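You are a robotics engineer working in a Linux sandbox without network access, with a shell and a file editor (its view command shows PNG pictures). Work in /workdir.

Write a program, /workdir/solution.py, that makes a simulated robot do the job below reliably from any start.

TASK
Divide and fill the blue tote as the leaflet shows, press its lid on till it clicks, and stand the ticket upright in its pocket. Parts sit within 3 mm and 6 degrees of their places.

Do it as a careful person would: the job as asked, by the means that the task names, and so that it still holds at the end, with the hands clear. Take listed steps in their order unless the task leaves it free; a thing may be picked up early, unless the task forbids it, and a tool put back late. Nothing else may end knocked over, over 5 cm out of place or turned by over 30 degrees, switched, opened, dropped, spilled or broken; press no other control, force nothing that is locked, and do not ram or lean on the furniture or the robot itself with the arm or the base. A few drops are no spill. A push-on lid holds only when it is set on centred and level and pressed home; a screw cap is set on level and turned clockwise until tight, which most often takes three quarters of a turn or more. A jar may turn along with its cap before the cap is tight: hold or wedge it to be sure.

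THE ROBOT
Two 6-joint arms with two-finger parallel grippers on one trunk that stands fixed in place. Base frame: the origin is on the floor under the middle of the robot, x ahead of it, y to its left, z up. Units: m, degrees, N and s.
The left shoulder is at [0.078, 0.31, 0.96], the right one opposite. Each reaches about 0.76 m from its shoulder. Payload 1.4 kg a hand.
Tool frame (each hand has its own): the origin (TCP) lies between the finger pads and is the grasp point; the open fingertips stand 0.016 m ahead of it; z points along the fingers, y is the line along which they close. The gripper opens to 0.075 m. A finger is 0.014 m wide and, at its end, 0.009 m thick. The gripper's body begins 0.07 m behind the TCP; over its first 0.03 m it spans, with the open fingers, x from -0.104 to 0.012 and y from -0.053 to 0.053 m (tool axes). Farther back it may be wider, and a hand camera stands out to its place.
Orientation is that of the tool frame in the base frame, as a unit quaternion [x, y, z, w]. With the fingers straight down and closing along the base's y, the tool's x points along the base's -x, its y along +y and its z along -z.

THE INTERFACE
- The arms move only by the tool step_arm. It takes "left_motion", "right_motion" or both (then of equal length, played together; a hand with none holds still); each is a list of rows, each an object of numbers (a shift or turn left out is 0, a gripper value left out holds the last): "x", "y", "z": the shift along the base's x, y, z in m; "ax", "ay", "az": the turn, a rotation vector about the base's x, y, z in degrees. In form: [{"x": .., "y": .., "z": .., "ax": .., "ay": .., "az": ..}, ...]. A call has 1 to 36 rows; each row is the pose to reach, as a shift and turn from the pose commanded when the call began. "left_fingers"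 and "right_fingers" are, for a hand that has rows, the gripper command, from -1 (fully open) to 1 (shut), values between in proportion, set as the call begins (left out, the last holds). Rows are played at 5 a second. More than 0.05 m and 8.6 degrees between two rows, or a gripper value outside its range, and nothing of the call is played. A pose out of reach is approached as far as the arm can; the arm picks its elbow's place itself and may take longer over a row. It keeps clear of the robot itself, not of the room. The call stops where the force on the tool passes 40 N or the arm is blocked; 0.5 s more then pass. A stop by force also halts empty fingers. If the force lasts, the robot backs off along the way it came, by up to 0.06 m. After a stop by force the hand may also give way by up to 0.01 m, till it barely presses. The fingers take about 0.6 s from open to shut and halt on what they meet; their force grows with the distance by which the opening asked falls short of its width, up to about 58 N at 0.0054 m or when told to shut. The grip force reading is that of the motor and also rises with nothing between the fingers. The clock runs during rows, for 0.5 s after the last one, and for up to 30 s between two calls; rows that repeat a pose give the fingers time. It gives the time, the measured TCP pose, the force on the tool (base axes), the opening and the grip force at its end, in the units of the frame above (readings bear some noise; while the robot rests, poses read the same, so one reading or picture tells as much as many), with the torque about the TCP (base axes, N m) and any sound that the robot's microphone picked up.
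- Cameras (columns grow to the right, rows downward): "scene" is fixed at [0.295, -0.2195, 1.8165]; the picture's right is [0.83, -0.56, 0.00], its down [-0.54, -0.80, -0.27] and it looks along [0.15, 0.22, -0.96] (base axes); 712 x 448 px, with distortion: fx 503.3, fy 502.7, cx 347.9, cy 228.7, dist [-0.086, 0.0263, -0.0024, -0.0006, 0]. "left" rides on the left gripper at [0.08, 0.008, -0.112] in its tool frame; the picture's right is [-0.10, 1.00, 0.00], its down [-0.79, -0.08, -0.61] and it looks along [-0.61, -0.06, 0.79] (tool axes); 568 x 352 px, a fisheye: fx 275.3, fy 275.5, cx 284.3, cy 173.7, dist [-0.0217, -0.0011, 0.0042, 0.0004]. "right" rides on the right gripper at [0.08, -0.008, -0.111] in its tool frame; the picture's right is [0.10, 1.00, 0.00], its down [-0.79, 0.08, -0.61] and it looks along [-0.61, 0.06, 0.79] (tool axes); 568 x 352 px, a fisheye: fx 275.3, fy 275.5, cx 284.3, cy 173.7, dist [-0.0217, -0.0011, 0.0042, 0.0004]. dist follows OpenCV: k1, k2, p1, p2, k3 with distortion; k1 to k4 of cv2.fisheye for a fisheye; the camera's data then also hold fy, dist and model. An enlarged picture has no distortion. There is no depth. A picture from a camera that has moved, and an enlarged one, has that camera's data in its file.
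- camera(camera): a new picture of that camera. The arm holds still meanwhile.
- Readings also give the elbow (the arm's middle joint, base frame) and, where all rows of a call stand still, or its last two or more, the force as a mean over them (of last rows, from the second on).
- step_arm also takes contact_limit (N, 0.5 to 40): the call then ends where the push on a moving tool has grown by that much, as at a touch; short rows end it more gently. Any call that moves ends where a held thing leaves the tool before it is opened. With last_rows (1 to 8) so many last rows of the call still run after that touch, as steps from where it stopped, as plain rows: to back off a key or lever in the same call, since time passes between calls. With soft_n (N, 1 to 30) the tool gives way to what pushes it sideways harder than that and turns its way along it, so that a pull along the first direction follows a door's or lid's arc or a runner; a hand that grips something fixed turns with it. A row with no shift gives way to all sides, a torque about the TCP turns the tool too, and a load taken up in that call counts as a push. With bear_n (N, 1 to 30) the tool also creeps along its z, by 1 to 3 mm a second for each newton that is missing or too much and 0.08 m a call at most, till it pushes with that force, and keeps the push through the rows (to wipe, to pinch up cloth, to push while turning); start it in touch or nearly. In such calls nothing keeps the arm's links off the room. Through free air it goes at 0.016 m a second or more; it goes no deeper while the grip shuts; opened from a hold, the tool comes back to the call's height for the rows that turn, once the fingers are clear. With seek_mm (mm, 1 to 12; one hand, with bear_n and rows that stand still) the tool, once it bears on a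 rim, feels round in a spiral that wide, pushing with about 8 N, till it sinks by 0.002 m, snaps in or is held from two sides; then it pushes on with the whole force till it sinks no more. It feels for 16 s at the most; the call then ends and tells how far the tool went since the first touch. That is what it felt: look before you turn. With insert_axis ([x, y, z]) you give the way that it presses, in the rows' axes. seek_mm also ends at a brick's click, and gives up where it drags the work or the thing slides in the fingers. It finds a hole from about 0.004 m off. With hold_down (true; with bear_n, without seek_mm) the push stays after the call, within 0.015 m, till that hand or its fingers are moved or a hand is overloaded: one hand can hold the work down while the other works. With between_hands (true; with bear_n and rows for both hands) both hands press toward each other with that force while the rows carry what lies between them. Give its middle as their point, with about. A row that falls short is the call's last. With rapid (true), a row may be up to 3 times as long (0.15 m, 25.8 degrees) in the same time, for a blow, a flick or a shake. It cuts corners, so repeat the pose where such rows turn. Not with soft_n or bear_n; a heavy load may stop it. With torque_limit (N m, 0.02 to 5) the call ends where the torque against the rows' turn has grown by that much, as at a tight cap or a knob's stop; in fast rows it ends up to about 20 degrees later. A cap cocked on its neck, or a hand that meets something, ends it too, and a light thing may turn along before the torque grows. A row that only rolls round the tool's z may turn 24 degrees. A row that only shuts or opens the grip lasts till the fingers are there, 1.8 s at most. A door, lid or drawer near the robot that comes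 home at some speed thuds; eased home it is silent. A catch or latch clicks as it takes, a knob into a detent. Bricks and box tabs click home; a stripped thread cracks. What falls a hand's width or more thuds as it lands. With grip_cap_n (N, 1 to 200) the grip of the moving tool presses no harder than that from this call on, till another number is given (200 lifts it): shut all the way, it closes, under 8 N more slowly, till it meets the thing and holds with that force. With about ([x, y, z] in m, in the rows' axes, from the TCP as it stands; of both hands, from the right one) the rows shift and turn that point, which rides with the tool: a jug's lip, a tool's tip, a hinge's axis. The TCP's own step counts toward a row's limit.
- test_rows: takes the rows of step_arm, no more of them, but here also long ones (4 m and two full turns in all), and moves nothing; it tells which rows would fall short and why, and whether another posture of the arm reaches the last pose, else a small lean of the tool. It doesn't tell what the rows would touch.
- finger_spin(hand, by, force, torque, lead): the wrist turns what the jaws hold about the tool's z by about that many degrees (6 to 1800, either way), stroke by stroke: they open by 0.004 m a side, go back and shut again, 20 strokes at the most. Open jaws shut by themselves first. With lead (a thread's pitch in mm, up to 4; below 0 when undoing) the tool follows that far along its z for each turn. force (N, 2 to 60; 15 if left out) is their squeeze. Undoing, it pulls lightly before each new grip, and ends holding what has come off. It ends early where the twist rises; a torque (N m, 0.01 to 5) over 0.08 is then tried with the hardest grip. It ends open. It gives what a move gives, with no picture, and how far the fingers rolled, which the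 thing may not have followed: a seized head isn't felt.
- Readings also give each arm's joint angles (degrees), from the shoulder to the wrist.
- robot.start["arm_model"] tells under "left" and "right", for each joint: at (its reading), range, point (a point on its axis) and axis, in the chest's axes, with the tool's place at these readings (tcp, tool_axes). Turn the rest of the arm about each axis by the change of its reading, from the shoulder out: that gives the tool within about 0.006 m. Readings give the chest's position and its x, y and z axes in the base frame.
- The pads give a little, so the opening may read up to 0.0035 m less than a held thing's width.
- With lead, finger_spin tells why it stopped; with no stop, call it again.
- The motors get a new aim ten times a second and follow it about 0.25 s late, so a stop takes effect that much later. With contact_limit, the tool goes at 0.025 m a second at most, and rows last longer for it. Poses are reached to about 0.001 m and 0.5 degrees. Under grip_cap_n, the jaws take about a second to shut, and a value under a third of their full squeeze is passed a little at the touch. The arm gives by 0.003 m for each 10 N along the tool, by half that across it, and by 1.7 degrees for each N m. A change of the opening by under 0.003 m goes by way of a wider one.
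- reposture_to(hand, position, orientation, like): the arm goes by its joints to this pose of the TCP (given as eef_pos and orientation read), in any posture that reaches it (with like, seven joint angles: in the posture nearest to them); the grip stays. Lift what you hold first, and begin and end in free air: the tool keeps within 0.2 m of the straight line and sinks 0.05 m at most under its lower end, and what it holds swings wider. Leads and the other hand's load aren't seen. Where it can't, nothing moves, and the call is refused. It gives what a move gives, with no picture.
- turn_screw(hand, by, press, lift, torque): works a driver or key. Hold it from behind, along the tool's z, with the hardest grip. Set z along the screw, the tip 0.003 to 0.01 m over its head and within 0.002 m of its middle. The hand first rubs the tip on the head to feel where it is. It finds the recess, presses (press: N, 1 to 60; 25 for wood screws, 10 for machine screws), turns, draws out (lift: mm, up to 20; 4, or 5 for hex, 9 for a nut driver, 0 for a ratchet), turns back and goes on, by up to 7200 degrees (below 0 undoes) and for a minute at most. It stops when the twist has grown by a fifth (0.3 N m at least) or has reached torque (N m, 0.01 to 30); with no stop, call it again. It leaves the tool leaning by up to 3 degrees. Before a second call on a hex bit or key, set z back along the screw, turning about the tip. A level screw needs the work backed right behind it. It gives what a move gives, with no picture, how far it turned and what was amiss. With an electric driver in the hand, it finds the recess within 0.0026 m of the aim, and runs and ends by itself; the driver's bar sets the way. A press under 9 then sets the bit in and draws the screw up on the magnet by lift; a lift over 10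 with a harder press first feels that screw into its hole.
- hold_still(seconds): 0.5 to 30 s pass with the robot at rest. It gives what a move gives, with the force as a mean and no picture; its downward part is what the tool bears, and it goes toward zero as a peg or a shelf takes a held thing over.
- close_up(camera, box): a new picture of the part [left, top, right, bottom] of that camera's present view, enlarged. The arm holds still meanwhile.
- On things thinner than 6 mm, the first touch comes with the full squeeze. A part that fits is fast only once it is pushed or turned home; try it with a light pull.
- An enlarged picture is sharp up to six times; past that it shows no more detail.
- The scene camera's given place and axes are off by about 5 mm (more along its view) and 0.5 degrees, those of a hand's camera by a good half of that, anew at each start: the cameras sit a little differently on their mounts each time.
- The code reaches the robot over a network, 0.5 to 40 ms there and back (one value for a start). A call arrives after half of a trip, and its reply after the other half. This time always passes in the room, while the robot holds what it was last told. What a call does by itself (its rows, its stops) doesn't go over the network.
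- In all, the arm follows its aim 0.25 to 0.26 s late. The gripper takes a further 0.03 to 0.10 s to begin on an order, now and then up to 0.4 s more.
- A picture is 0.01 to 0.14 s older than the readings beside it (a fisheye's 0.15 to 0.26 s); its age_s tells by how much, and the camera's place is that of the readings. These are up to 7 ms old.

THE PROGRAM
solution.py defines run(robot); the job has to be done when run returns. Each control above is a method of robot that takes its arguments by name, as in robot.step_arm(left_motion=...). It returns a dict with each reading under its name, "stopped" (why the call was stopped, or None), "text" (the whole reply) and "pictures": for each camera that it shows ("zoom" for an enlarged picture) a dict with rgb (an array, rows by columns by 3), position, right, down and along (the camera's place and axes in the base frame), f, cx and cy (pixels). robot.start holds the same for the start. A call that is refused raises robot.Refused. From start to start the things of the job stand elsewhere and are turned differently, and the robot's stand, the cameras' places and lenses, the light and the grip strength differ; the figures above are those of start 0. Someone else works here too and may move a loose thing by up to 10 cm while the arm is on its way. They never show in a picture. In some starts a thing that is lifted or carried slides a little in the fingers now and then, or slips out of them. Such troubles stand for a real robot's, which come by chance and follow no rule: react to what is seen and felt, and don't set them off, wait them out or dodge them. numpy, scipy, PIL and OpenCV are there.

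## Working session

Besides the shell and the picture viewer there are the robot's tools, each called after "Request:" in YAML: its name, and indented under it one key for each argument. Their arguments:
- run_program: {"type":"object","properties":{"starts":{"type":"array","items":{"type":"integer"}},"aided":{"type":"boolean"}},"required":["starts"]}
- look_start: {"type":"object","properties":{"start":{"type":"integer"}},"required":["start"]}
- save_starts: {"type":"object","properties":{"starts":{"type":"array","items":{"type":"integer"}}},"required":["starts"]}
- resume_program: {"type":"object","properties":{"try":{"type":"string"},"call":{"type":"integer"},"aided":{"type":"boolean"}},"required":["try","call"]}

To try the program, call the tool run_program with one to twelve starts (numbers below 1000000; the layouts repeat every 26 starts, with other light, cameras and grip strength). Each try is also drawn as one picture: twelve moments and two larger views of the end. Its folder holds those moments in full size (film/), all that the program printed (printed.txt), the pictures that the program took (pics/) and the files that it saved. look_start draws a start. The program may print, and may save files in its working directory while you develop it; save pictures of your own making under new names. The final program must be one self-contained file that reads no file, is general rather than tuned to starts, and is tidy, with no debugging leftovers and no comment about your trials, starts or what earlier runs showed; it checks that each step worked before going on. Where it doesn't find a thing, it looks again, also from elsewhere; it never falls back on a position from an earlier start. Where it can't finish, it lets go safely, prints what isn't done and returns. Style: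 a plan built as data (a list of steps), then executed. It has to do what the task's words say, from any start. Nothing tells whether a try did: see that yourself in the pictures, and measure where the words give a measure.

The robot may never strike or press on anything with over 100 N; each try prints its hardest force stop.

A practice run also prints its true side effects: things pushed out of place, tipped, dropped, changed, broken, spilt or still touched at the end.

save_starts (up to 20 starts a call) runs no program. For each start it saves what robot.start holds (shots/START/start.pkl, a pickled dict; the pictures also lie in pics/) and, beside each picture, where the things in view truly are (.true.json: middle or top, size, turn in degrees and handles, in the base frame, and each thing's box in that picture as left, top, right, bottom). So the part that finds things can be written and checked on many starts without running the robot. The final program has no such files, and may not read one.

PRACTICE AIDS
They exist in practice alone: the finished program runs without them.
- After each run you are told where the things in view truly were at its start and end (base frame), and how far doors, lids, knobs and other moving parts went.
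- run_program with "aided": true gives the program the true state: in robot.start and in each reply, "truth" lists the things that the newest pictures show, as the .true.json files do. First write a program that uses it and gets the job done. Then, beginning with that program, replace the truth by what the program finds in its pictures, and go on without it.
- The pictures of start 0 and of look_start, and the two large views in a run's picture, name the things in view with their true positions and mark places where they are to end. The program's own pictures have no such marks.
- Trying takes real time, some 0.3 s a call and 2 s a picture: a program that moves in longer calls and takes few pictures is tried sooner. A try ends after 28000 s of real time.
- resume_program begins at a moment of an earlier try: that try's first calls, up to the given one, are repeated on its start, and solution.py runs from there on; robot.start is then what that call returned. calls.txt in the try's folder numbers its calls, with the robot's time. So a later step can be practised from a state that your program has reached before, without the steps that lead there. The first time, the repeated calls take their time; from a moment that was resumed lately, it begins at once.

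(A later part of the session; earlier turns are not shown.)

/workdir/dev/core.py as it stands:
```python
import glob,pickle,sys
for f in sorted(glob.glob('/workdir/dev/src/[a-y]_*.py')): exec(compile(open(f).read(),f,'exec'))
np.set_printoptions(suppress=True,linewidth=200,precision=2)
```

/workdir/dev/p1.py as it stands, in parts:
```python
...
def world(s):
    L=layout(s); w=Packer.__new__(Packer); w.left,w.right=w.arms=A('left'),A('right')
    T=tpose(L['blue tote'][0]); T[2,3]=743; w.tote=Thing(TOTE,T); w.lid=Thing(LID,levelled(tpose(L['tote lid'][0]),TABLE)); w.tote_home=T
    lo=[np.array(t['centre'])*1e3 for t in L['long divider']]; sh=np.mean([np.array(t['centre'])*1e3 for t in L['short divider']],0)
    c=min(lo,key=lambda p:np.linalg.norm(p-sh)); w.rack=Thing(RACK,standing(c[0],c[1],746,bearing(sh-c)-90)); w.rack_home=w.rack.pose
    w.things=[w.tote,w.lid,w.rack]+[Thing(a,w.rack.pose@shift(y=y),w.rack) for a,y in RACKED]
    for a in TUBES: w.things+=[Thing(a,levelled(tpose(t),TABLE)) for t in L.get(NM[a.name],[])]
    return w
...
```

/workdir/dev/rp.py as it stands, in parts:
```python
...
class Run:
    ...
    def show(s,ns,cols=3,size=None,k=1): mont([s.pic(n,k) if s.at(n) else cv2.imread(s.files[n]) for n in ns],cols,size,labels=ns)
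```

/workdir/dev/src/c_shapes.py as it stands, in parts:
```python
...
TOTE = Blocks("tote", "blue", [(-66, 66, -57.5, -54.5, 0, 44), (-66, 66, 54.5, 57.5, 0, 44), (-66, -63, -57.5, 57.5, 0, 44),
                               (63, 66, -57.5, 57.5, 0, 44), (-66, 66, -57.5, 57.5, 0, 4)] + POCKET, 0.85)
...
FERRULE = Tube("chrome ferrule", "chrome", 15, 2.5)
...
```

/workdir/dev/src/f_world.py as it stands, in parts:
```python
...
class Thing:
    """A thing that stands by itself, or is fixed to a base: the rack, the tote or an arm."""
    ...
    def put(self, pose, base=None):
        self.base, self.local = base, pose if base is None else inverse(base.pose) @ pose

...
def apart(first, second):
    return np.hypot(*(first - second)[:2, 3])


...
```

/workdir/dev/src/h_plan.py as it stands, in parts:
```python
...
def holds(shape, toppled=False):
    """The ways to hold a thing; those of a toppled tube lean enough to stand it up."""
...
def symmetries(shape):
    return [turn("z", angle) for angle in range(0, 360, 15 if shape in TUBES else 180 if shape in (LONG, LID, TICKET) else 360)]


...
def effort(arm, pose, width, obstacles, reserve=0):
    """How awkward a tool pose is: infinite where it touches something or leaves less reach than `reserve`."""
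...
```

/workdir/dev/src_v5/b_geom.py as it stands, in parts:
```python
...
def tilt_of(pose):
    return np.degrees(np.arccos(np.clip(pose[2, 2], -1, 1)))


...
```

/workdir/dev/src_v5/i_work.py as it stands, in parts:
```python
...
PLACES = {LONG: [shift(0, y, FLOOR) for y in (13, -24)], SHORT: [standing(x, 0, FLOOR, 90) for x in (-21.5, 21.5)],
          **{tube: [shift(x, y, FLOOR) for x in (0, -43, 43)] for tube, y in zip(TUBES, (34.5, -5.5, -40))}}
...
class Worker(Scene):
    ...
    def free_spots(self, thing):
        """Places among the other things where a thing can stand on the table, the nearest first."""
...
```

```bash
cd /workdir/dev; cat p2.py; cat > p7.py <<'E'
from p1 import *
R=Run('032_start128'); f=[f for f in R.fits if f['name']=='tote'][-1]
w=world(24); w.tote.put(f['pose']); w.left.offset=[g['offset'] for g in R.fits if g['view']['side']=='left'][-1]; w.right.offset=[g['offset'] for g in R.fits if g['view']['side']=='right'][-1]
O=f['O']+[(TOTE,f['pose'])]; print(show(f['pose'])); 
for s,p in O: print(s.name,p[:3,3].round(),end='; ')
print()
goal=f['pose']@PLACES[FERRULE][2]; t=[p for s,p in O if s is FERRULE and apart(p,goal)>150][0]; O=[(s,p) for s,p in O if p is not t]
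for arm in w.arms:
    for h in holds(FERRULE):
        print(arm.side,round(180-tilt_of(h.pose)),'pick %.1f'%min(effort(arm,t@way@h.pose,h.opening,O) for way in symmetries(FERRULE)),'put',np.array([effort(arm,goal@way@h.pose,h.width+3,O) for way in symmetries(FERRULE)]).round(1).tolist())
th=Thing(FERRULE,t); w.things=[Thing(s,p) for s,p in O]+[th]; print([s[:2,3].round().tolist() for s in itertools.islice(w.free_spots(th),60)])
E
python3 p7.py | sed 's/inf, /-/g'; grep TAKE ../runs/032_start128/notes.txt | tail -6
```

```text
from p1 import *
import time
def why(arm,pose,width,obstacles):
    margin = min(arm.margin(pose), arm.margin(shift(z=20) @ pose))
    if margin<0:
        q=arm.joints(pose); return 'j%d'%np.argmin(np.minimum(q-JOINT_LOW,JOINT_HIGH-q))
    pts=place(pose,hand_points(width)); pts=pts[pts[:,2]<830]
    c=[(clearance(pts,[o]),o[0].name[:3]) for o in obstacles]; c=min(c); return '%s%.1f'%(c[1],c[0]) if c[0]<14 else 'ok'
if __name__=='__main__':
    w=world(55); w.tote.put(standing(384,50,743,-49))
    tubes=lambda s:[t for t in w.things if t.shape is s]
    for t,x in zip(tubes(SLEEVE),(0,-43,43)): t.put(w.tote.pose@shift(x,34.5,4),w.tote); t.in_place=True
    C=sorted(tubes(FERRULE),key=lambda t:-t.position[0])
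    for t,x in zip(C[:2],(0,-43)): t.put(w.tote.pose@shift(x,-5.5,4),w.tote); t.in_place=True
    t=C[2]; goal=w.tote.pose@shift(43,-5.5,4); print(t.position,goal[:3,3])
    for arm in w.arms:
        print(arm.side,arm.radial(goal[:,3]))
        for h in holds(FERRULE)[:3]:
            print(' put',[why(arm,goal@way@h.pose,h.width+3,w.others(t)) for way in symmetries(FERRULE)])
        print(' pick',[why(arm,t.pose@way@h.pose,h.opening,w.others(t)) for way in symmetries(FERRULE)])
    t0=time.time(); print(best_grip(w.arms,t,goal,w.others(t)).cost,time.time()-t0)
    w=world(52); w.tote.put(standing(443,-1,743,-53)); w.lid.put(standing(633,-5,740,-92))
    for s,y in ((SLEEVE, 34.5), (FERRULE, -5.5), (SPACER, -40)):
        for t,x in zip(tubes(s),(0,-43,43)): t.put(w.tote.pose@shift(x,y,4),w.tote)
    for arm in w.arms:
        for h in holds(LID): print(arm.side,h.width,round(180-tilt_of(h.pose)),[why(arm,w.lid.pose@way@h.pose,h.opening,w.others(w.lid)) for way in symmetries(LID)],[why(arm,w.tote.pose@LID_PLACE@way@h.pose,h.width+3,w.others(w.lid)) for way in symmetries(LID)])
[404.47 203.58 746.23  -0.     0.24 -31.1 ]
lid [571. 196. 740.]; rack [477. 406. 748.]; short divider [385. 215. 748.]; short divider [422. 193. 748.]; long divider [410. 215. 748.]; long divider [391. 183. 748.]; ticket [401. 404. 749.]; red sleeve [421. 233. 748.]; red sleeve [384. 256. 748.]; red sleeve [458. 211. 747.]; black tube [320.  35. 740.]; black tube [415. -30. 740.]; chrome ferrule [363. 221. 748.]; chrome ferrule [400. 199. 748.]; black tube [ 457. -129.  740.]; chrome ferrule [847. 429. 740.]; tote [404. 204. 746.]; 
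left 22 pick inf put [----2.8, 3.3, 3.0, 3.9, 4.8, ---------3.4, 3.5, 3.0, 3.2, -inf]
left 28 pick inf put [----3.1, 3.5, 3.1, 4.0, 5.2, ---------3.6, 3.7, 3.3, 3.8, -inf]
left 34 pick inf put [---4.4, 3.3, 3.6, 3.1, 3.9, ----------3.8, 3.9, 3.5, 4.4, -inf]
left 40 pick inf put [---4.6, 3.5, 3.6, 3.1, 4.1, ----------4.6, 3.9, 3.7, --inf]
left 46 pick inf put [-----3.7, 3.2, 4.3, -----------4.1, ---inf]
left 52 pick inf put [---4.8, -4.8, -------------4.2, ---inf]
left 58 pick inf put [-------------------5.4, ---inf]
right 22 pick inf put [-----------------------inf]
right 28 pick inf put [-----------------------inf]
right 34 pick inf put [----3.5, 3.4, 2.7, 3.5, ---------------inf]
right 40 pick inf put [---4.8, 3.3, 3.3, 2.5, 3.2, 3.1, --------------inf]
right 46 pick inf put [-----3.2, 2.5, 3.2, 2.9, 4.4, -------------inf]
right 52 pick inf put [---4.6, -4.4, -3.1, 2.8, 3.6, -------------inf]
right 58 pick inf put [-------3.1, 2.8, 3.4, -------------inf]
[[829.0, 411.0], [809.0, 411.0], [829.0, 391.0], [809.0, 391.0], [789.0, 411.0], [829.0, 371.0], [789.0, 391.0], [809.0, 371.0], [769.0, 411.0], [829.0, 351.0], [789.0, 371.0], [769.0, 391.0], [809.0, 351.0], [769.0, 371.0], [789.0, 351.0], [749.0, 411.0], [829.0, 331.0], [749.0, 391.0], [809.0, 331.0], [769.0, 351.0], [749.0, 371.0], [789.0, 331.0], [729.0, 411.0], [829.0, 311.0], [729.0, 391.0], [809.0, 311.0], [749.0, 351.0], [769.0, 331.0], [729.0, 371.0], [789.0, 311.0], [749.0, 331.0], [709.0, 411.0], [829.0, 291.0], [729.0, 351.0], [769.0, 311.0], [709.0, 391.0], [809.0, 291.0], [709.0, 371.0], [789.0, 291.0], [729.0, 331.0], [749.0, 311.0], [709.0, 351.0], [769.0, 291.0], [689.0, 411.0], [829.0, 271.0], [689.0, 391.0], [809.0, 271.0], [729.0, 311.0], [689.0, 371.0], [789.0, 271.0], [709.0, 331.0], [749.0, 291.0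], [689.0, 351.0], [769.0, 271.0], [669.0, 411.0], [829.0, 251.0], [709.0, 311.0], [729.0, 291.0], [669.0, 391.0], [809.0, 251.0]]
#104 TAKE short divider left 10 4.9
#136 TAKE red sleeve left 22 3.2
#164 TAKE red sleeve left 22 3.5
#189 TAKE red sleeve left 40 4.5
#216 TAKE chrome ferrule left 22 3.3
#248 TAKE chrome ferrule right 34 4.8
```

```bash
cd /workdir/dev; ls; wc -l src/*; cat build.sh; cat xa.py
```

```text
006_start18.pkl
006_start2.pkl
009_start14.pkl
a.py
a2.py
a3.py
a4.py
a5.py
a6.py
b1.py
build.sh
cases.py
core.py
d1.py
d2.py
devtail.py
dv.py
e1.py
ed.py
k0.py
lay.py
leaf.py
lint.py
mont.py
p1.py
p2.py
p3.py
p4.py
p5.py
p6.py
p7.py
plot.py
r1.py
r2.py
r3.py
r4.py
r5.py
r6.py
r7.py
r8.py
r9.py
rp.py
s1.py
s2.py
src
src_v1
src_v2
src_v3
src_v4
src_v5
t1.py
t10.py
t11.py
t12.py
t13.py
t14.py
t15.py
t16.py
t17.py
t2.py
t20.py
t21.py
t22.py
t23.py
t24.py
t25.py
t26.py
t27.py
t3.py
t4.py
t5.py
t6.py
t7.py
t8.py
t9.py
toteviews.pkl
v0.py
why.py
x1.py
x10.py
x11.py
x12.py
x13.py
x14.py
x15.py
x2.py
x3.py
x4.py
x5.py
x6.py
x7.py
x8.py
x9.py
xa.py
xbase.py
   14 src/a_head.py
   93 src/b_geom.py
  156 src/c_shapes.py
  237 src/d_vision.py
  168 src/e_arm.py
   71 src/f_world.py
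  144 src/g_scene.py
   74 src/h_plan.py
  285 src/i_work.py
  202 src/j_job.py
   37 src/k_run.py
 1481 total
cd /workdir; if [ -z "$1" ]; then cat dev/src/[a-y]_*.py > solution.py; else cat dev/src/[a-y]_*.py dev/devtail.py dev/$1 > solution.py; fi; python3 -c "import ast;ast.parse(open('solution.py').read())"; wc -l solution.py
LOUD=('FOUND','RELAY','DROP','FEW','DRAW')
def main(robot): job(robot)
```

```bash
cd /workdir/dev; cat src/a_head.py src/b_geom.py src/c_shapes.py
```

```text
"""Divide and fill the blue tote, press its lid on and stand the ticket in its pocket.

Lengths are in millimetres and angles in degrees; poses are 4x4 matrices.
"""
import contextlib
import functools
import itertools

import cv2
import numpy as np
from scipy.optimize import least_squares
from scipy.spatial.transform import Rotation


# ---------------------------------------------------------------- poses and kinematics

def shift(x=0.0, y=0.0, z=0.0):
    pose = np.eye(4)
    pose[:3, 3] = x, y, z
    return pose


def twist(vector):
    """The pose of a shift and a rotation vector."""
    pose = shift(*vector[:3])
    pose[:3, :3] = cv2.Rodrigues(np.radians(np.array(vector[3:], float)))[0]
    return pose


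def untwist(pose):
    return np.r_[pose[:3, 3], Rotation.from_matrix(pose[:3, :3]).as_rotvec(degrees=True)]


def turn(axis, angle):
    i, j = {"x": (1, 2), "y": (2, 0), "z": (0, 1)}[axis]
    pose = np.eye(4)
    pose[i, i] = pose[j, j] = np.cos(np.radians(angle))
    pose[j, i] = np.sin(np.radians(angle))
    pose[i, j] = -pose[j, i]
    return pose


def inverse(pose):
    result = np.eye(4)
    result[:3, :3] = pose[:3, :3].T
    result[:3, 3] = -pose[:3, :3].T @ pose[:3, 3]
    return result


def place(pose, points):
    return np.asarray(points, float) @ pose[:3, :3].T + pose[:3, 3]


def bearing(vector):
    return np.degrees(np.arctan2(vector[1], vector[0]))


def wrap(angle):
    return (angle + 180) % 360 - 180


def tilt_of(pose):
    return np.degrees(np.arccos(np.clip(pose[2, 2], -1, 1)))


def standing(x, y, z, yaw=0.0):
    return shift(x, y, z) @ turn("z", yaw)


def pointing(heading, tilt=0.0, lean=0.0):
    """Fingers down, the camera looking along `heading`; `tilt` raises the fingers that way."""
    return turn("z", heading) @ turn("y", -tilt) @ turn("x", lean) @ turn("y", 180)


UPPER_ARM, FOREARM, ELBOW_BEND, WRIST, HAND, HAND_OFFSET, SHOULDER = 264, 252.24, 13.76, 74, 166, 44.6, 20
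JOINT_LOW = np.array([-148, -15, 34, -88, 2, -118])
JOINT_HIGH = np.array([173, 118, 150, 88, 178, 118])


def arm_base(sign):
    return np.array([60.0, 300.0 * sign, 960.0])


def forward(sign, q):
    """The tool's pose at six joint angles; sign is 1 for the left arm and -1 for the right."""
    return (shift(*arm_base(sign)) @ turn("z", -sign * q[0]) @ shift(SHOULDER)
            @ turn("y", q[1]) @ shift(z=UPPER_ARM) @ turn("y", q[2] - ELBOW_BEND) @ shift(z=FOREARM)
            @ turn("y", q[3] + ELBOW_BEND) @ shift(z=WRIST) @ turn("x", sign * (90 - q[4]))
            @ turn("z", -sign * q[5]) @ shift(HAND_OFFSET, 0, HAND))


def backward(sign, pose):
    """The joint angles for a pose; the elbow is straight where the pose is too far away."""
    wrist = place(pose, [-HAND_OFFSET, 0, -HAND]) - arm_base(sign)
    swing = bearing(wrist)
    hand = turn("z", -swing) @ pose
    pitch = np.degrees(np.arctan2(hand[0, 2], hand[2, 2])) % 360
    yaw = -np.degrees(np.arcsin(np.clip(hand[1, 2], -1, 1)))
    roll = bearing((turn("x", -yaw) @ turn("y", -pitch) @ hand)[:, 0])
    out = np.hypot(*wrist[:2]) - SHOULDER - WRIST * np.sin(np.radians(pitch))
    up = wrist[2] - WRIST * np.cos(np.radians(pitch))
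    bend = np.arccos(np.clip((out**2 + up**2 - UPPER_ARM**2 - FOREARM**2) / (2 * UPPER_ARM * FOREARM), -1, 1))
    lift = np.degrees(np.arctan2(out, up) - np.arctan2(FOREARM * np.sin(bend), UPPER_ARM + FOREARM * np.cos(bend)))
    elbow = np.degrees(bend) + ELBOW_BEND
    return np.array([-sign * swing, lift, elbow, pitch - lift - elbow, 90 - sign * yaw, -sign * roll])


# ---------------------------------------------------------------- the things' shapes

TABLE, MAT = 740.0, 743.0


class Blocks:
    """A body of boxes (x0, x1, y0, y1, z0, z1) with rounded edges; the first box holds its top face."""

    def __init__(self, name, colour, boxes, bevel, corner=1.5):
        self.name, self.colour, self.bevel = name, colour, bevel
        boxes = np.array(boxes, float)
        self.low, self.high = boxes[:, 0::2], boxes[:, 1::2]
        self.height = self.high[0, 2]
        samples = []
        for low, high in zip(self.low, self.high):
            for axis, side1, side2 in itertools.product(range(3), (-1, 1), (-1, 1)):
                along, normal1, normal2 = np.roll(np.eye(3), -axis, 0) * [[1], [side1], [side2]]
                middle = (low + high + (high - low) * (normal1 + normal2)) / 2
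                half = (high - low)[axis] / 2 - corner
                for step in np.linspace(-half, half, max(0, int(half) + 1)):
                    point = middle + along * step
                    beside = point + 0.1 * np.array([normal1 + normal2, normal1 - normal2, normal2 - normal1])
                    if self.distance(beside).min() > 0:
                        samples.append([point, along, normal1, normal2])
        self.edges = np.array(samples).transpose(1, 0, 2)

    def distance(self, points):
        outside = np.maximum(self.low - points[:, None], points[:, None] - self.high)
        return (np.linalg.norm(np.maximum(outside, 0), axis=2) + np.minimum(outside.max(2), 0)).min(1)

    def hides(self, eye, points):
        ray = (eye - points)[:, None] + 1e-9
        near, far = (self.low - points[:, None]) / ray, (self.high - points[:, None]) / ray
        enter, leave = np.minimum(near, far).max(2), np.maximum(near, far).min(2)
        return ((leave > np.maximum(enter, 0)) & (enter < 1)).any(1)

    def outline(self, eye, grazing):
        """Points of the contour as seen from `eye`, with its direction and its outward direction.

        A face doesn't count where the sine of the angle at which it is seen is under `grazing`.
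        """
        points, along, normal1, normal2 = self.edges
        sight = eye - points
        outward = np.cross(along, sight)
        outward *= (np.sign((outward * (normal1 + normal2)).sum(1)) / np.linalg.norm(outward, axis=1))[:, None]
        least = grazing * np.linalg.norm(sight, axis=1)
        keep = ((sight * normal1).sum(1) > least) != ((sight * normal2).sum(1) > least)
        keep[keep] = ~self.hides(eye, (points + 0.2 * (normal1 + normal2))[keep])
        return (points + self.bevel * (outward - normal1 - normal2))[keep], along[keep], outward[keep]

    def top_edge(self, every=5):
        """Points on the edge of the top face, with their outward directions."""
        points, along, normal1, normal2 = self.edges
        keep = (points[:, 2] == self.height) & (normal1[:, 2] + normal2[:, 2] > 0) & (along[:, 2] == 0)
        return points[keep][::every], (normal1 + normal2)[keep][::every] * [1, 1, 0]


class Comb(Blocks):
    """A slotted block, known by the edges of its top face alone."""

    def outline(self, eye, grazing):
        points, outward = self.top_edge(2)
        return points, np.cross([0, 0, 1], outward), outward


class Tube:
    """An open tube that stands on its origin."""
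    height = 60.0

    def __init__(self, name, colour, radius, wall):
        self.name, self.colour, self.radius, self.wall = name, colour, radius, wall
        angles = np.radians(np.arange(0, 360, 7.5))
        self.spokes = np.c_[np.cos(angles), np.sin(angles), 0 * angles]
        self.toppled = shift(-30, 0, radius) @ turn("y", 90)

    def distance(self, points):
        outside = np.c_[np.hypot(*points[:, :2].T) - self.radius, abs(points[:, 2] - 30) - 30]
        return np.linalg.norm(np.maximum(outside, 0), axis=1) + np.minimum(outside.max(1), 0)

    def hides(self, eye, points):
        ray = eye - points
        ends = np.sort((np.array([[0.0], [self.height]]) - points[:, 2]) / (ray[:, 2] + 1e-9), axis=0).clip(0, 1)
        nearest = (-(points * ray)[:, :2].sum(1) / ((ray[:, :2] ** 2).sum(1) + 1e-9)).clip(*ends)
        return (ends[1] > ends[0]) & (np.hypot(*(points + ray * nearest[:, None])[:, :2].T) < self.radius)

    def outline(self, eye, grazing):
        rim, normals = self.top_edge(1)
        near = self.spokes[self.spokes @ eye > self.radius * 1.2]
        points, outward = [], []
        for z, up in (0, -1), (self.height, 1):
            facing = (eye[2] - z) * up > 0
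            points.append((rim * [1, 1, 0] if facing else near * self.radius) + [0, 0, z])
            outward.append(normals if facing else near + [0, 0, up])
        for side in (-1, 1):
            angle = np.radians(bearing(eye)) + side * np.arccos(min(1, self.radius / np.hypot(*eye[:2])))
            spoke = np.tile([np.cos(angle), np.sin(angle), 0], (24, 1))
            points.append(spoke * self.radius + np.outer(np.linspace(3, 57, 24), [0, 0, 1]))
            outward.append(spoke)
        points, outward = np.vstack(points), np.vstack(outward)
        along = np.cross([0, 0, 1], outward)
        along[-48:] = 0, 0, 1
        return points, along, outward

    def top_edge(self, every=2):
        spokes = self.spokes[::every]
        points = np.vstack([spokes * self.radius, spokes * (self.radius - self.wall)])
        return points + [0, 0, self.height], np.vstack([spokes, -spokes])


def slotted(name, colour, half, slots, low, high):
    """A divider, 3 thick and 38 high, with two slots from `low` to `high`."""
    ends = [-half] + [slot + side for slot in slots for side in (-1.85, 1.85)] + [half]
    tabs = [(x0, x1, -1.5, 1.5, 0, 38) for x0, x1 in zip(ends[::2], ends[1::2])]
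    spine = (-half, half, -1.5, 1.5) + ((high, 38) if high < 38 else (0, low))
    return Blocks(name, colour, tabs + [spine], 0.5, 2.5)


POCKET = [(-37, 37, -62.5, -57.5, 0, 22), (-37, -33, -68, -57.5, 0, 22), (33, 37, -68, -57.5, 0, 22),
          (-37, -27, -68, -65.5, 0, 22), (27, 37, -68, -65.5, 0, 22), (-37, 37, -68, -65.5, 0, 8),
          (-37, 37, -68, -57.5, 0, 4)]
TOTE = Blocks("tote", "blue", [(-66, 66, -57.5, -54.5, 0, 44), (-66, 66, 54.5, 57.5, 0, 44), (-66, -63, -57.5, 57.5, 0, 44),
                               (63, 66, -57.5, 57.5, 0, 44), (-66, 66, -57.5, 57.5, 0, 4)] + POCKET, 0.85)
LID = Blocks("lid", "blue", [(-69.5, 69.5, -61, 61, 0, 32.2), (-32, 32, -6, 6, 32.2, 54)], 1.2)
CLOSED = Blocks("closed tote", "blue", [(-69.5, 69.5, -61, 61, 38, 70.2), (-32, 32, -6, 6, 70.2, 92),
                                        (-66, 66, -57.5, 57.5, 0, 38)] + POCKET, 1.1)
FILLED = Blocks("filled tote", "blue", [(-76, 76, -68, 68, 0, 64)], 0)
LONG = slotted("long divider", "grey", 62.5, (-21.5, 21.5), 19, 38)
SHORT = slotted("short divider", "yellow", 54, (-24, 13), 0, 19)
TICKET = Blocks("ticket", "paper", [(-32, 32, -0.5, 0.5, 0, 44)], 0.1)
TEETH = [-92] + [slot + side for slot in range(-76, 77, 38) for side in (-1.6, 1.6)] + [92]
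RACK = Comb("rack", "wood", [(-40, 40, y0, y1, -6, 11.5) for y0, y1 in zip(TEETH[::2], TEETH[1::2])], 0)
SLEEVE = Tube("red sleeve", "red", 18, 3.0)
FERRULE = Tube("chrome ferrule", "chrome", 15, 2.5)
SPACER = Tube("black tube", "black", 12.5, 2.5)


def hand_pieces(width, tip=0):
    """The corners of the hand's convex pieces in the tool frame, with fingers at least `tip` thick."""
    sections = [(16, -6, 2), (-10, -35, 6.5), (-25, -55, 12), (-62, -104, 25)]
    pieces = []
    for side, pair in itertools.product((-1, 1), zip(sections, sections[1:])):
        pieces.append([(x, side * (width / 2 + y), z) for z, back, thick in pair
                       for x in (6, back) for y in (0, max(thick, tip))])
    pieces.append([(x, y, z) for z in (-62, -100) for x in (12, -104) for y in (-53, 53)])
    return np.array(pieces, float)


@functools.cache
def hand_points(width):
    """Points all over the hand and its camera, in the tool frame."""
    camera = [(x, y, z) for x, z in ((93, -104), (109, -124), (73, -121), (90, -140)) for y in (-26, 26)]
    ramps = [np.linspace([1, 0], [0, 1], count) for count in (6, 7, 3)]
    weights = np.einsum("ai,bj,ck->abcijk", *ramps).reshape(-1, 8)
    return np.vstack([weights @ piece for piece in list(hand_pieces(width, 9)) + [camera]])
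```

```bash
cd /workdir/dev; cat src/d_vision.py
```

```text
# ---------------------------------------------------------------- finding things in pictures

def ramp(value, low, high):
    return np.clip((value - low) / (high - low), 0, 1)


def likeness(colour, rgb):
    """How well each pixel suits a thing of that colour, from 0 to 1."""
    red, green, blue = np.moveaxis(rgb, -1, 0)
    bright = np.maximum(np.maximum(red, green), blue)
    scale = bright + 15
    if colour == "blue":
        return ramp((blue - np.maximum(red, green)) / scale, 0.15, 0.35)
    if colour == "red":
        return ramp((red - np.maximum(green, blue)) / scale, 0.25, 0.45)
    if colour == "yellow":
        return ramp((np.minimum(red, green) - blue) / scale, 0.3, 0.45)
    if colour == "wood":
        return ramp((red - blue) / scale, 0.12, 0.22) * ramp((green - blue) / scale, 0.5, 0.4) * ramp(bright, 30, 90)
    plain = ramp((bright - np.minimum(np.minimum(red, green), blue)) / scale, 0.35, 0.2)
    if colour == "grey":
        return plain * ramp((blue - red) / scale, -0.18, -0.06) * ramp(bright, 45, 75)
    if colour == "paper":
        return np.maximum(likeness("grey", rgb), ramp((green - np.maximum(red, blue)) / scale, 0.05, 0.2))
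    if colour == "black":
        return plain * ramp(bright, 140, 95)
    return np.ones_like(bright)


def edge_strength(step, inside, outside):
    """How much a colour step looks like the border of a thing whose colour lies inside."""
    return step / (step + 10) * inside * (1 - 0.4 * outside)


def peaks(totals, grid, floor, yaws, count):
    """The standing poses with the highest totals, given for each yaw and grid point."""
    best, found = totals.max(0), []
    while len(found) < count and best.max() > 0.25:
        index = np.unravel_index(best.argmax(), best.shape)
        found.append(standing(*grid[index][:2], floor, yaws[totals[:, index[0], index[1]].argmax()]))
        best[np.linalg.norm(grid - grid[index], axis=2) < 20] = 0
    return found


class View:
    """An enlarged picture of a hand camera, with the part that the hands leave free."""

    def __init__(self, picture, arm, hands):
        self.arm, self.q = arm, arm.q
        self.focal, self.centre = picture["f"], np.array([picture["cx"], picture["cy"]])
        self.rgb = cv2.GaussianBlur(picture["rgb"].astype(np.float32), (0, 0), 0.8)
        self.free = np.zeros(self.rgb.shape[:2], np.uint8)
        self.free[4:-4, 4:-4] = 1
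        for hand in hands:
            for piece in hand_pieces(hand.width):
                pixels, depth = self.project(place(hand.pose, piece))
                if depth.min() > 5:
                    hull = cv2.convexHull(pixels.clip(-1e4, 1e4).astype(np.int32))
                    cv2.fillConvexPoly(self.free, hull, 0)
                    cv2.polylines(self.free, [hull], True, 0, int(4 * self.focal / max(depth.mean(), 120)) + 1)

    @property
    def eye(self):
        return self.arm.eye_at(self.q)

    def project(self, points):
        local = place(inverse(self.eye), points)
        return self.centre + self.focal * local[..., :2] / np.maximum(local[..., 2:], 1), local[..., 2]

    def sample(self, image, pixels, mode=cv2.INTER_LINEAR):
        return cv2.remap(image, pixels.astype(np.float32), None, mode)

    def shows(self, points):
        pixels, depth = self.project(points)
        free = self.sample(self.free, pixels.reshape(-1, *pixels.shape[-2:]), cv2.INTER_NEAREST)
        return (depth > 20) & (free.reshape(depth.shape) > 0)

    def lattice(self, area, height, cell):
        """A level grid of points over as much of an area as the view shows."""
        def grid(low, high, step):
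            return np.stack(np.meshgrid(*map(np.arange, low, high, (step, step)), height), -1)[:, :, 0]

        rough = grid(*area, 15).reshape(-1, 3)
        rough = rough[self.shows(rough), :2] if self.shows(rough).any() else rough[:1, :2]
        return grid(rough.min(0) - 15, rough.max(0) + 15, cell)

    def search(self, group, floor, area, yaws, cell, count):
        """Likely standing poses of a group within `area`, from the edge of its top face."""
        height = group[0][0].height
        group = [(shape, pose) for shape, pose in group if abs(shape.height - height) < 8]
        grid = self.lattice(area, floor + height, cell)
        seen = self.shows(grid)
        plan = self.sample(self.rgb, self.project(grid)[0])
        directions = [np.array([np.cos(a), np.sin(a)]) for a in np.arange(16) * np.pi / 8]
        slack = np.ones((3, 3) if len(yaws) > 1 else (1, 1), np.uint8)

        def moved(image, by):
            return cv2.warpAffine(image, np.float32([[1, 0, -by[0]], [0, 1, -by[1]]]), image.shape[1::-1],
                                  borderMode=cv2.BORDER_REPLICATE)

        steps = [np.linalg.norm(moved(plan, way) - moved(plan, -way), axis=2) for way in directions[:8]]
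        evidence = {}
        for colour in {shape.colour for shape, _ in group}:
            like = likeness(colour, plan)
            for k, way in enumerate(directions):
                strength = edge_strength(steps[k % 8], moved(like, -way), moved(like, way))
                evidence[colour, k] = np.pad(cv2.dilate(np.where(seen, strength, np.float32(0.15)), slack), 100)
        totals = np.zeros((len(yaws),) + seen.shape, np.float32)
        rows, columns = seen.shape
        for total, yaw in zip(totals, yaws):
            used = 0
            for shape, pose in group:
                pose = turn("z", yaw) @ pose
                points, normals = shape.top_edge()
                for point, normal in zip(place(pose, points), normals @ pose[:3, :3].T):
                    column, row = np.round(point[:2] / cell).astype(int) + 100
                    total += evidence[shape.colour, round(bearing(normal) / 22.5) % 16][row:row + rows, column:column + columns]
                used += len(points)
            total /= used
        return peaks(totals, grid, floor, yaws, count)

    def search_toppled(self, tube, floor, area, count):
        """Likely places of a tube on its side, from the two lines and two arcs that bound it."""
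        grid, yaws = self.lattice(area, floor + tube.radius, 3), np.arange(0, 180, 12)
        sight = self.eye[:3, 3] - grid
        totals = np.zeros((len(yaws),) + grid.shape[:2], np.float32)
        for total, yaw in zip(totals, yaws):
            axis = turn("z", yaw)[:3, 0]
            side = np.cross(axis, sight)
            side /= np.linalg.norm(side, axis=2, keepdims=True)
            front = np.cross(side, axis) * np.sign(sight @ axis)[..., None]
            border = [(along * axis + sign * tube.radius * side, sign * side) for along in (-20, 0, 20) for sign in (-1, 1)]
            for end, (across, bulge) in itertools.product((-1, 1), ((-0.5, 0.87), (0.5, 0.87))):
                spoke = across * side - end * bulge * front
                border.append((30 * end * axis + tube.radius * spoke, 0.6 * (end * axis + spoke)))
            for point, outward in border:
                inside, outside = (self.sample(self.rgb, self.project(grid + point + way * outward)[0]) for way in (-2.2, 2.2))
                strength = edge_strength(np.linalg.norm(inside - outside, axis=2) / 2, *likeness(tube.colour, np.stack([inside, outside])))
                total += np.where(self.shows(grid + point), strength, 0.15) / len(border)
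        return peaks(totals, grid, floor, yaws, count)

    def contour(self, group, pose, others, grazing=0):
        """The visible contour of a group: pixels, normals, colours and how the pose moves them."""
        eye = self.eye[:3, 3]
        bodies = [(shape, pose @ offset) for shape, offset in group] + list(others)
        parts, colours = [], []
        for index, (shape, at) in enumerate(bodies[:len(group)]):
            points, along, outward = shape.outline(place(inverse(at), eye), grazing)
            points, along, outward = place(at, points), along @ at[:3, :3].T, outward @ at[:3, :3].T
            keep = self.shows(points) if len(points) else np.zeros(0, bool)
            for other, there in bodies[:index] + bodies[index + 1:]:
                local = inverse(there)
                keep[keep] = ~other.hides(place(local, eye), place(local, points[keep]))
            parts.append(np.stack([points, along, outward])[:, keep])
            colours += [shape.colour] * keep.sum()
        points, along, outward = np.concatenate(parts, axis=1)
        pixels, depth = self.project(points)
        tangent = self.project(points + 0.1 * along)[0] - pixels
        normal = tangent[:, ::-1] * [1, -1] / (np.linalg.norm(tangent, axis=1, keepdims=True) + 1e-12)
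        normal *= np.sign(((self.project(points + 0.1 * outward)[0] - pixels) * normal).sum(1))[:, None]
        local = place(inverse(pose), points)
        slope = np.stack([((self.project(place(pose @ twist(step), local))[0] - pixels) * normal).sum(1) / 0.01
                          for step in 0.01 * np.eye(6)], 1)
        return pixels, normal, np.array(colours), slope, depth

    def edges(self, pixels, normal, colours, reach):
        """The strongest edges along each normal: their offsets in pixels and their strengths."""
        offsets = np.arange(-reach - 3, reach + 4)
        line = pixels[:, None] + offsets[None, :, None] * normal[:, None]
        across = (normal[:, ::-1] * [1, -1])[:, None]
        rgb = sum(self.sample(self.rgb, line + k * across) for k in (-1.5, 0, 1.5)) / 3
        like = np.zeros(rgb.shape[:2], np.float32)
        for colour in set(colours):
            like[colours == colour] = likeness(colour, rgb[colours == colour])
        step = np.linalg.norm(rgb[:, 2:] - rgb[:, :-2], axis=2)
        before, peak, after = step[:, 1:-3], step[:, 2:-2], step[:, 3:-1]
        strength = edge_strength(peak, np.maximum(like[:, 1:-5], like[:, 2:-4]), like[:, 5:-1])
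        strength *= (peak >= before) & (peak > after) & (self.sample(self.free, line[:, 3:-3], cv2.INTER_NEAREST) > 0)
        exact = offsets[3:-3] + 0.5 * (before - after) / np.minimum(before - 2 * peak + after, -1e-6)
        best = np.argsort(-strength, axis=1)[:, :6]
        return np.take_along_axis(exact, best, 1), np.take_along_axis(strength, best, 1)

    def fit(self, group, guess, spread, others=()):
        """Match a group to the picture; a blue wall seen at a flat angle may mirror the table and not show."""
        matches = [self.match(group, guess, spread, others, grazing) for grazing in ((0, 0.2) if group[0][0].colour == "blue" else (0,))]
        return max(matches, key=lambda match: match.merit - 0.02 * np.square(untwist(inverse(guess) @ match.pose) / spread).sum())

    def match(self, group, guess, spread, others, grazing):
        """Lay a group's contour on the picture's edges, from a guess with the given standard deviations."""
        random = np.random.default_rng(0)
        pose, prior = guess, np.diag(1 / np.square(np.array(spread, float)))
        scatter = np.linalg.inv(prior)
        for stage in range(4):
            pixels, normal, colours, slope, depth = self.contour(group, pose, others, grazing)
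            if len(pixels) < 20:
                return Match(guess, prior, 0.0, len(pixels))
            blur = np.sqrt(((slope @ scatter) * slope).sum(1))
            offsets, strengths = self.edges(pixels, normal, colours, int(np.clip(2.5 * np.percentile(blur, 90), 4, 90)))
            away = untwist(inverse(guess) @ pose)
            change = np.zeros(6)
            if stage < 2:
                some = slice(None, None, len(pixels) // 150 + 1)
                for _ in range(3):
                    width = np.maximum(0.4 * np.sqrt(((slope[some] @ scatter) * slope[some]).sum(1)), 1.2)[:, None]
                    trials = np.vstack([change, random.multivariate_normal(change, scatter, 400)])
                    miss = ((trials @ slope[some].T)[..., None] - offsets[some]) / width
                    merit = (strengths[some] / (1 + miss**2)).max(2).mean(1)
                    merit -= 0.004 * (((trials + away) @ prior) * (trials + away)).sum(1)
                    elite = trials[np.argsort(-merit)[:12]]
                    scatter = 0.2 * scatter + 0.6 * np.cov(elite.T)
                    change = elite[:3].mean(0)
            unit = np.maximum(0.25 * self.focal / depth, 0.8)
            for width in (3, 2, 1.5, 1, 1) if stage else ():
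                miss = offsets - (slope @ change)[:, None]
                merit = strengths / (1 + (miss / (width * unit[:, None]))**2)**2
                pick = np.arange(len(pixels)), merit.argmax(1)
                weight = merit[pick] / (1.5 * unit)**2
                information = slope.T @ (weight[:, None] * slope) + prior
                change += np.linalg.solve(information, slope.T @ (weight * miss[pick]) - prior @ (away + change))
            pose = pose @ twist(change)
            if stage:
                scatter = 9 * np.linalg.inv(information)
        return Match(pose, information, float(np.minimum(merit[pick] / 0.4, 1).mean()), len(pixels))


class Match:
    """A fitted pose, its information matrix, and the share of its contour points that lie on edges."""

    def __init__(self, pose, information, score, points):
        self.pose, self.information, self.score, self.points = pose, information, score, points
        self.merit = score * points / (points + 100)

    def flipped(self):
        signs = np.array([-1, -1, 1, -1, -1, 1])
        return Match(self.pose @ turn("z", 180), self.information * np.outer(signs, signs), self.score, self.points)
```

```bash
cd /workdir/dev; cat src/e_arm.py src/f_world.py
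```

```text
# ---------------------------------------------------------------- moving the arms

OPEN, FULL_FORCE = 75.0, 200
ROW_SHIFT, ROW_TURN = 42.0, 7.5
RUN_UP = np.array([1.5, 0, 2.0, 0, 2.0, 2.5])
SLACK = np.array([0, 1.1, 1.1, 0.9, 0, 0])


class Trouble(Exception):
    """A step didn't go as it should."""


class Arm:
    """One arm. Its poses are those that the camera calibration takes for the true ones."""

    def __init__(self, robot, side):
        self.robot, self.side, self.sign = robot, side, 1 if side == "left" else -1
        self.lens = robot.start["pictures"][side]
        self.offset, self.heard = np.zeros(6), ""
        self.read(robot.start)
        self.aim = forward(self.sign, self.q)
        camera = shift(*1000 * np.array(self.lens["position"]))
        camera[:3, :3] = Rotation.from_matrix(np.transpose([self.lens[k] for k in ("right", "down", "along")])).as_matrix()
        tool = shift(*1000 * np.array(robot.start[side + "_eef_pos"]))
        tool[:3, :3] = Rotation.from_quat(robot.start[side + "_orientation"]).as_matrix()
        self.mount = self.nominal_mount = inverse(tool) @ camera
        self.target = self.pose

    def read(self, reply):
        self.reply, self.q = reply, np.delete(reply[self.side + "_joint angles"], 2)
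        self.heard += str(reply.get("heard", ""))
        self.width = 1000 * reply[self.side + "_width"]

    @property
    def pose(self):
        return forward(self.sign, self.q + self.offset)

    def eye_at(self, q):
        return forward(self.sign, q + self.offset) @ self.mount

    def joints(self, pose):
        return backward(self.sign, pose) - self.offset

    def margin(self, pose):
        """How many degrees the nearest joint stays from the end of its range."""
        q = self.joints(pose)
        return min((q - JOINT_LOW).min(), (JOINT_HIGH - q).min())

    def radial(self, point):
        return bearing(point[:3] - arm_base(self.sign))

    def within_reach(self, pose):
        """The pose, drawn towards the shoulder as far as the elbow needs."""
        way = turn("z", self.radial(pose[:, 3]))[:3, 0]
        for _ in range(100):
            q = self.joints(pose)
            if q[2] < JOINT_LOW[2]:
                pose = shift(*-3 * way) @ pose
            elif q[3] > JOINT_HIGH[3] - 2:
                pose = shift(*-2 * way[:2], -2) @ pose
            else:
                break
        return pose

    def play(self, path, width=None, **options):
        """Send a list of joint positions as rows; tell whether they were all played."""
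        poses = [forward(self.sign, q) for start, end in zip([backward(self.sign, self.aim)] + path, path)
                 for q in self.rows_to(start, end, ROW_SHIFT + 5)]
        if width is not None:
            options[self.side + "_fingers"] = float(np.clip(1 - 2 * width / OPEN, -1, 1))
        for first in range(0, len(poses), 20):
            rows = [dict(zip(("x", "y", "z", "ax", "ay", "az"),
                             map(float, np.r_[(pose - self.aim)[:3, 3] / 1000, untwist(pose @ inverse(self.aim))[3:]])))
                    for pose in poses[first:first + 20]]
            self.read(self.robot.step_arm(**{self.side + "_motion": rows}, **options))
            self.aim = poses[first + len(rows) - 1]
            if self.reply["stopped"] or any(words in self.reply["text"] for words in ("commanded pose now", "out of reach")):
                self.aim, self.target = forward(self.sign, self.q), self.pose
                if self.reply["stopped"]:
                    raise Trouble(f"the {self.side} arm stopped: {self.reply['stopped']}")
                return False
        return True

    def rows_to(self, start, end, step=ROW_SHIFT):
        """Joint positions from `start` to `end`, evenly spaced, the height changing evenly too."""
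        heights = forward(self.sign, start)[2, 3], forward(self.sign, end)[2, 3]
        for count in itertools.count(1):
            poses = [forward(self.sign, q) for q in np.linspace(start, end, count + 1)]
            moves = np.array([untwist(inverse(a) @ b) for a, b in zip(poses, poses[1:])])
            if np.linalg.norm(moves[:, :3], axis=1).max() <= step and np.linalg.norm(moves[:, 3:], axis=1).max() <= ROW_TURN:
                break
        return [backward(self.sign, shift(z=max(0, z - pose[2, 3])) @ pose)
                for pose, z in zip(poses, np.linspace(*heights, count + 1))][1:-1] + [end]

    def move(self, *poses, step=ROW_SHIFT, rest=0, **options):
        """Go through the poses, pausing for a row at each corner and for `rest` rows at the end."""
        path = [backward(self.sign, self.aim)]
        for pose in poses:
            path += self.rows_to(path[-1], self.joints(pose), step)
            path.append(path[-1])
        self.target = poses[-1]
        return self.play(path[1:-1] + path[-1:] * rest, **options)

    def settle(self, pose, rise=30, **options):
        """Come down on a pose with every joint running its usual way, so that friction repeats."""
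        end, above = self.joints(pose), self.joints(self.within_reach(shift(z=rise) @ pose))
        above[1] = min(above[1], end[1] - 2.3)
        outside = np.maximum(above - RUN_UP * np.where(end - above > -0.3, 1, -1), JOINT_LOW - 2)
        path = [backward(self.sign, self.aim)]
        if self.target[2, 3] < pose[2, 3] + rise - 5:
            lifted = self.within_reach(shift(z=pose[2, 3] + rise - self.target[2, 3]) @ self.target)
            path += self.rows_to(path[-1], self.joints(lifted))
            path.append(path[-1])
        path += self.rows_to(path[-1], outside) + [outside, (outside + above) / 2, above]
        path += self.rows_to(above, end, 11) + [end, end]
        self.target = pose
        if self.play(path[1:], **options) and np.linalg.norm((self.pose - pose)[:3, 3]) < 25:
            note("miss", self.q - end, end - above)
            miss = untwist(inverse(self.aim) @ forward(self.sign, self.q))
            trust = np.clip(abs(miss) / [3, 3, 3, 1.2, 1.2, 1.2], 0.3, 0.8)
            self.aim = self.aim @ twist(trust * miss)

    def drag(self, pose):
        """Go to a pose against friction, adding to each joint's aim what it still falls short by."""
        end, extra = self.joints(pose), np.zeros(6)
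        self.move(pose, step=5, rest=2)
        for _ in range(4):
            extra = np.clip(extra + 0.8 * (end - self.q), -6, 6)
            self.play([end + extra] * 3)

    def lift(self, height, **options):
        """Rise straight up: the joints first take up their slack, so that they all start together."""
        start = self.joints(self.target)
        self.target = self.within_reach(shift(z=height) @ self.target)
        low = self.joints(self.within_reach(shift(z=min(height, 25)) @ forward(self.sign, start + self.offset)))
        slack = SLACK * np.clip((low - start) / 0.5, -1, 1)
        path = [start] + self.rows_to(start, low, 9) + self.rows_to(low, self.joints(self.target), 25)
        return self.play([backward(self.sign, self.aim)] + [q + slack for q in path + path[-1:]], **options)

    def pressing(self, pose, depth):
        """The joint positions that make the springy arm push straight down at a pose."""
        q = self.joints(pose)
        lever = np.array([forward(self.sign, q + step)[2, 3] - forward(self.sign, q)[2, 3] for step in np.eye(6)])
        return q - depth * lever / (lever @ lever)

    def grip(self, width, force=FULL_FORCE):
        """Move the fingers; the jolt of their meeting a thing can stop the call, which is then repeated."""
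        for _ in range(2):
            with contextlib.suppress(Trouble):
                return self.play([backward(self.sign, self.aim)] * (3 if force == FULL_FORCE else 7), width, grip_cap_n=force)
        raise Trouble(f"the {self.side} fingers are hindered")

    def photograph(self, points):
        """An enlarged picture that holds the given points, as far as the camera sees them."""
        local = place(inverse(self.eye_at(self.q)), points)
        off_axis = np.hypot(local[:, 0], local[:, 1]) + 1e-9
        pixels = local[:, :2] * (self.lens["f"] * np.arctan2(off_axis, local[:, 2]) / off_axis)[:, None]
        pixels += self.lens["cx"], self.lens["cy"]
        low, high = pixels.min(0).clip([60, 0], [440, 190]), pixels.max(0).clip([120, 60], [508, 260])
        box = [int(v) for v in np.r_[low, np.maximum(high, low + 60)]]
        return self.robot.close_up(camera=self.side, box=box)["pictures"]["zoom"]

    def viewpoint(self, point, distance, heading, tilt, lean=0.0):
        """The tool pose from which the camera sees a point well clear of the fingers."""
        pose = pointing(heading, tilt, lean)
        return shift(*(point[:3] - place(pose @ self.mount, distance * np.array([0, -0.29, 0.96])))) @ pose


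# ---------------------------------------------------------------- what stands where

class Thing:
    """A thing that stands by itself, or is fixed to a base: the rack, the tote or an arm."""

    def __init__(self, shape, pose, base=None):
        self.shape, self.name = shape, shape.name
        self.in_place, self.tries = False, 0
        self.put(pose, base)

    def put(self, pose, base=None):
        self.base, self.local = base, pose if base is None else inverse(base.pose) @ pose

    @property
    def pose(self):
        return self.local if self.base is None else self.base.pose @ self.local

    @property
    def position(self):
        return self.pose[:3, 3]


def alone(shape):
    return [(shape, np.eye(4))]


def levelled(pose, floor):
    return standing(*pose[:2, 3], floor, bearing(pose[:, 0]))


def apart(first, second):
    return np.hypot(*(first - second)[:2, 3])


def clearance(points, bodies):
    """The least distance between some points and some (shape, pose) pairs."""
    return min((shape.distance(place(inverse(pose), points)).min(initial=np.inf) for shape, pose in bodies), default=np.inf)


def calibrate(sightings):
    """Set the arms' joint offsets and camera mounts so that the sightings agree and stand level.

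    A sighting is a view, the match found in it, the thing seen and the height it stands on.
    """
    arms = list({view.arm: 0 for view, _, _, _ in sightings})
    floors = {thing: floor for _, _, thing, floor in sightings}
    starts = {thing: levelled(thing.pose, floor) for thing, floor in floors.items()}
    play = np.array([0.25, 0.12, 0.12, 0.12, 0.15, 0.15])
    seen = []
    for view, match, thing, _ in sightings:
        relative = inverse(view.eye) @ match.pose
        sway = np.transpose([untwist(inverse(match.pose) @ view.arm.eye_at(view.q + step) @ relative) for step in np.diag(play)])
        noise = 4 * np.linalg.inv(match.information) + sway @ sway.T + np.diag([0.3, 0.3, 0.3, 0.1, 0.1, 0.1])**2
        seen.append((view, relative, thing, np.linalg.inv(np.linalg.cholesky(noise))))
    spread = np.r_[np.tile([1.5] * 6 + [2.0] * 3 + [0.3] * 3, len(arms)),
                   np.ravel([[50, 50, 1.5, 0.8, 0.8, 20] if thing.shape is TOTE else [50, 50, 0.3, 0.1, 0.1, 20] for thing in starts])]

    def residuals(scaled):
        values = (scaled * spread).reshape(-1, 6)
        for arm, offset, mount in zip(arms, values[0::2], values[1::2]):
            arm.offset, arm.mount = offset, arm.nominal_mount @ twist(mount)
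        poses = {thing: start @ twist(value) for (thing, start), value in zip(starts.items(), values[2 * len(arms):])}
        errors = [weight @ untwist(inverse(poses[thing]) @ view.eye @ relative) for view, relative, thing, weight in seen]
        for thing, pose in poses.items():
            thing.put(pose)
        return np.concatenate([error / (1 + error @ error / 25)**0.25 for error in errors] + [scaled])

    errors = residuals(least_squares(residuals, np.zeros(len(spread)), max_nfev=15).x)
    note("chi", np.linalg.norm(errors[:6 * len(seen)].reshape(-1, 6), axis=1), [arm.offset for arm in arms])
```

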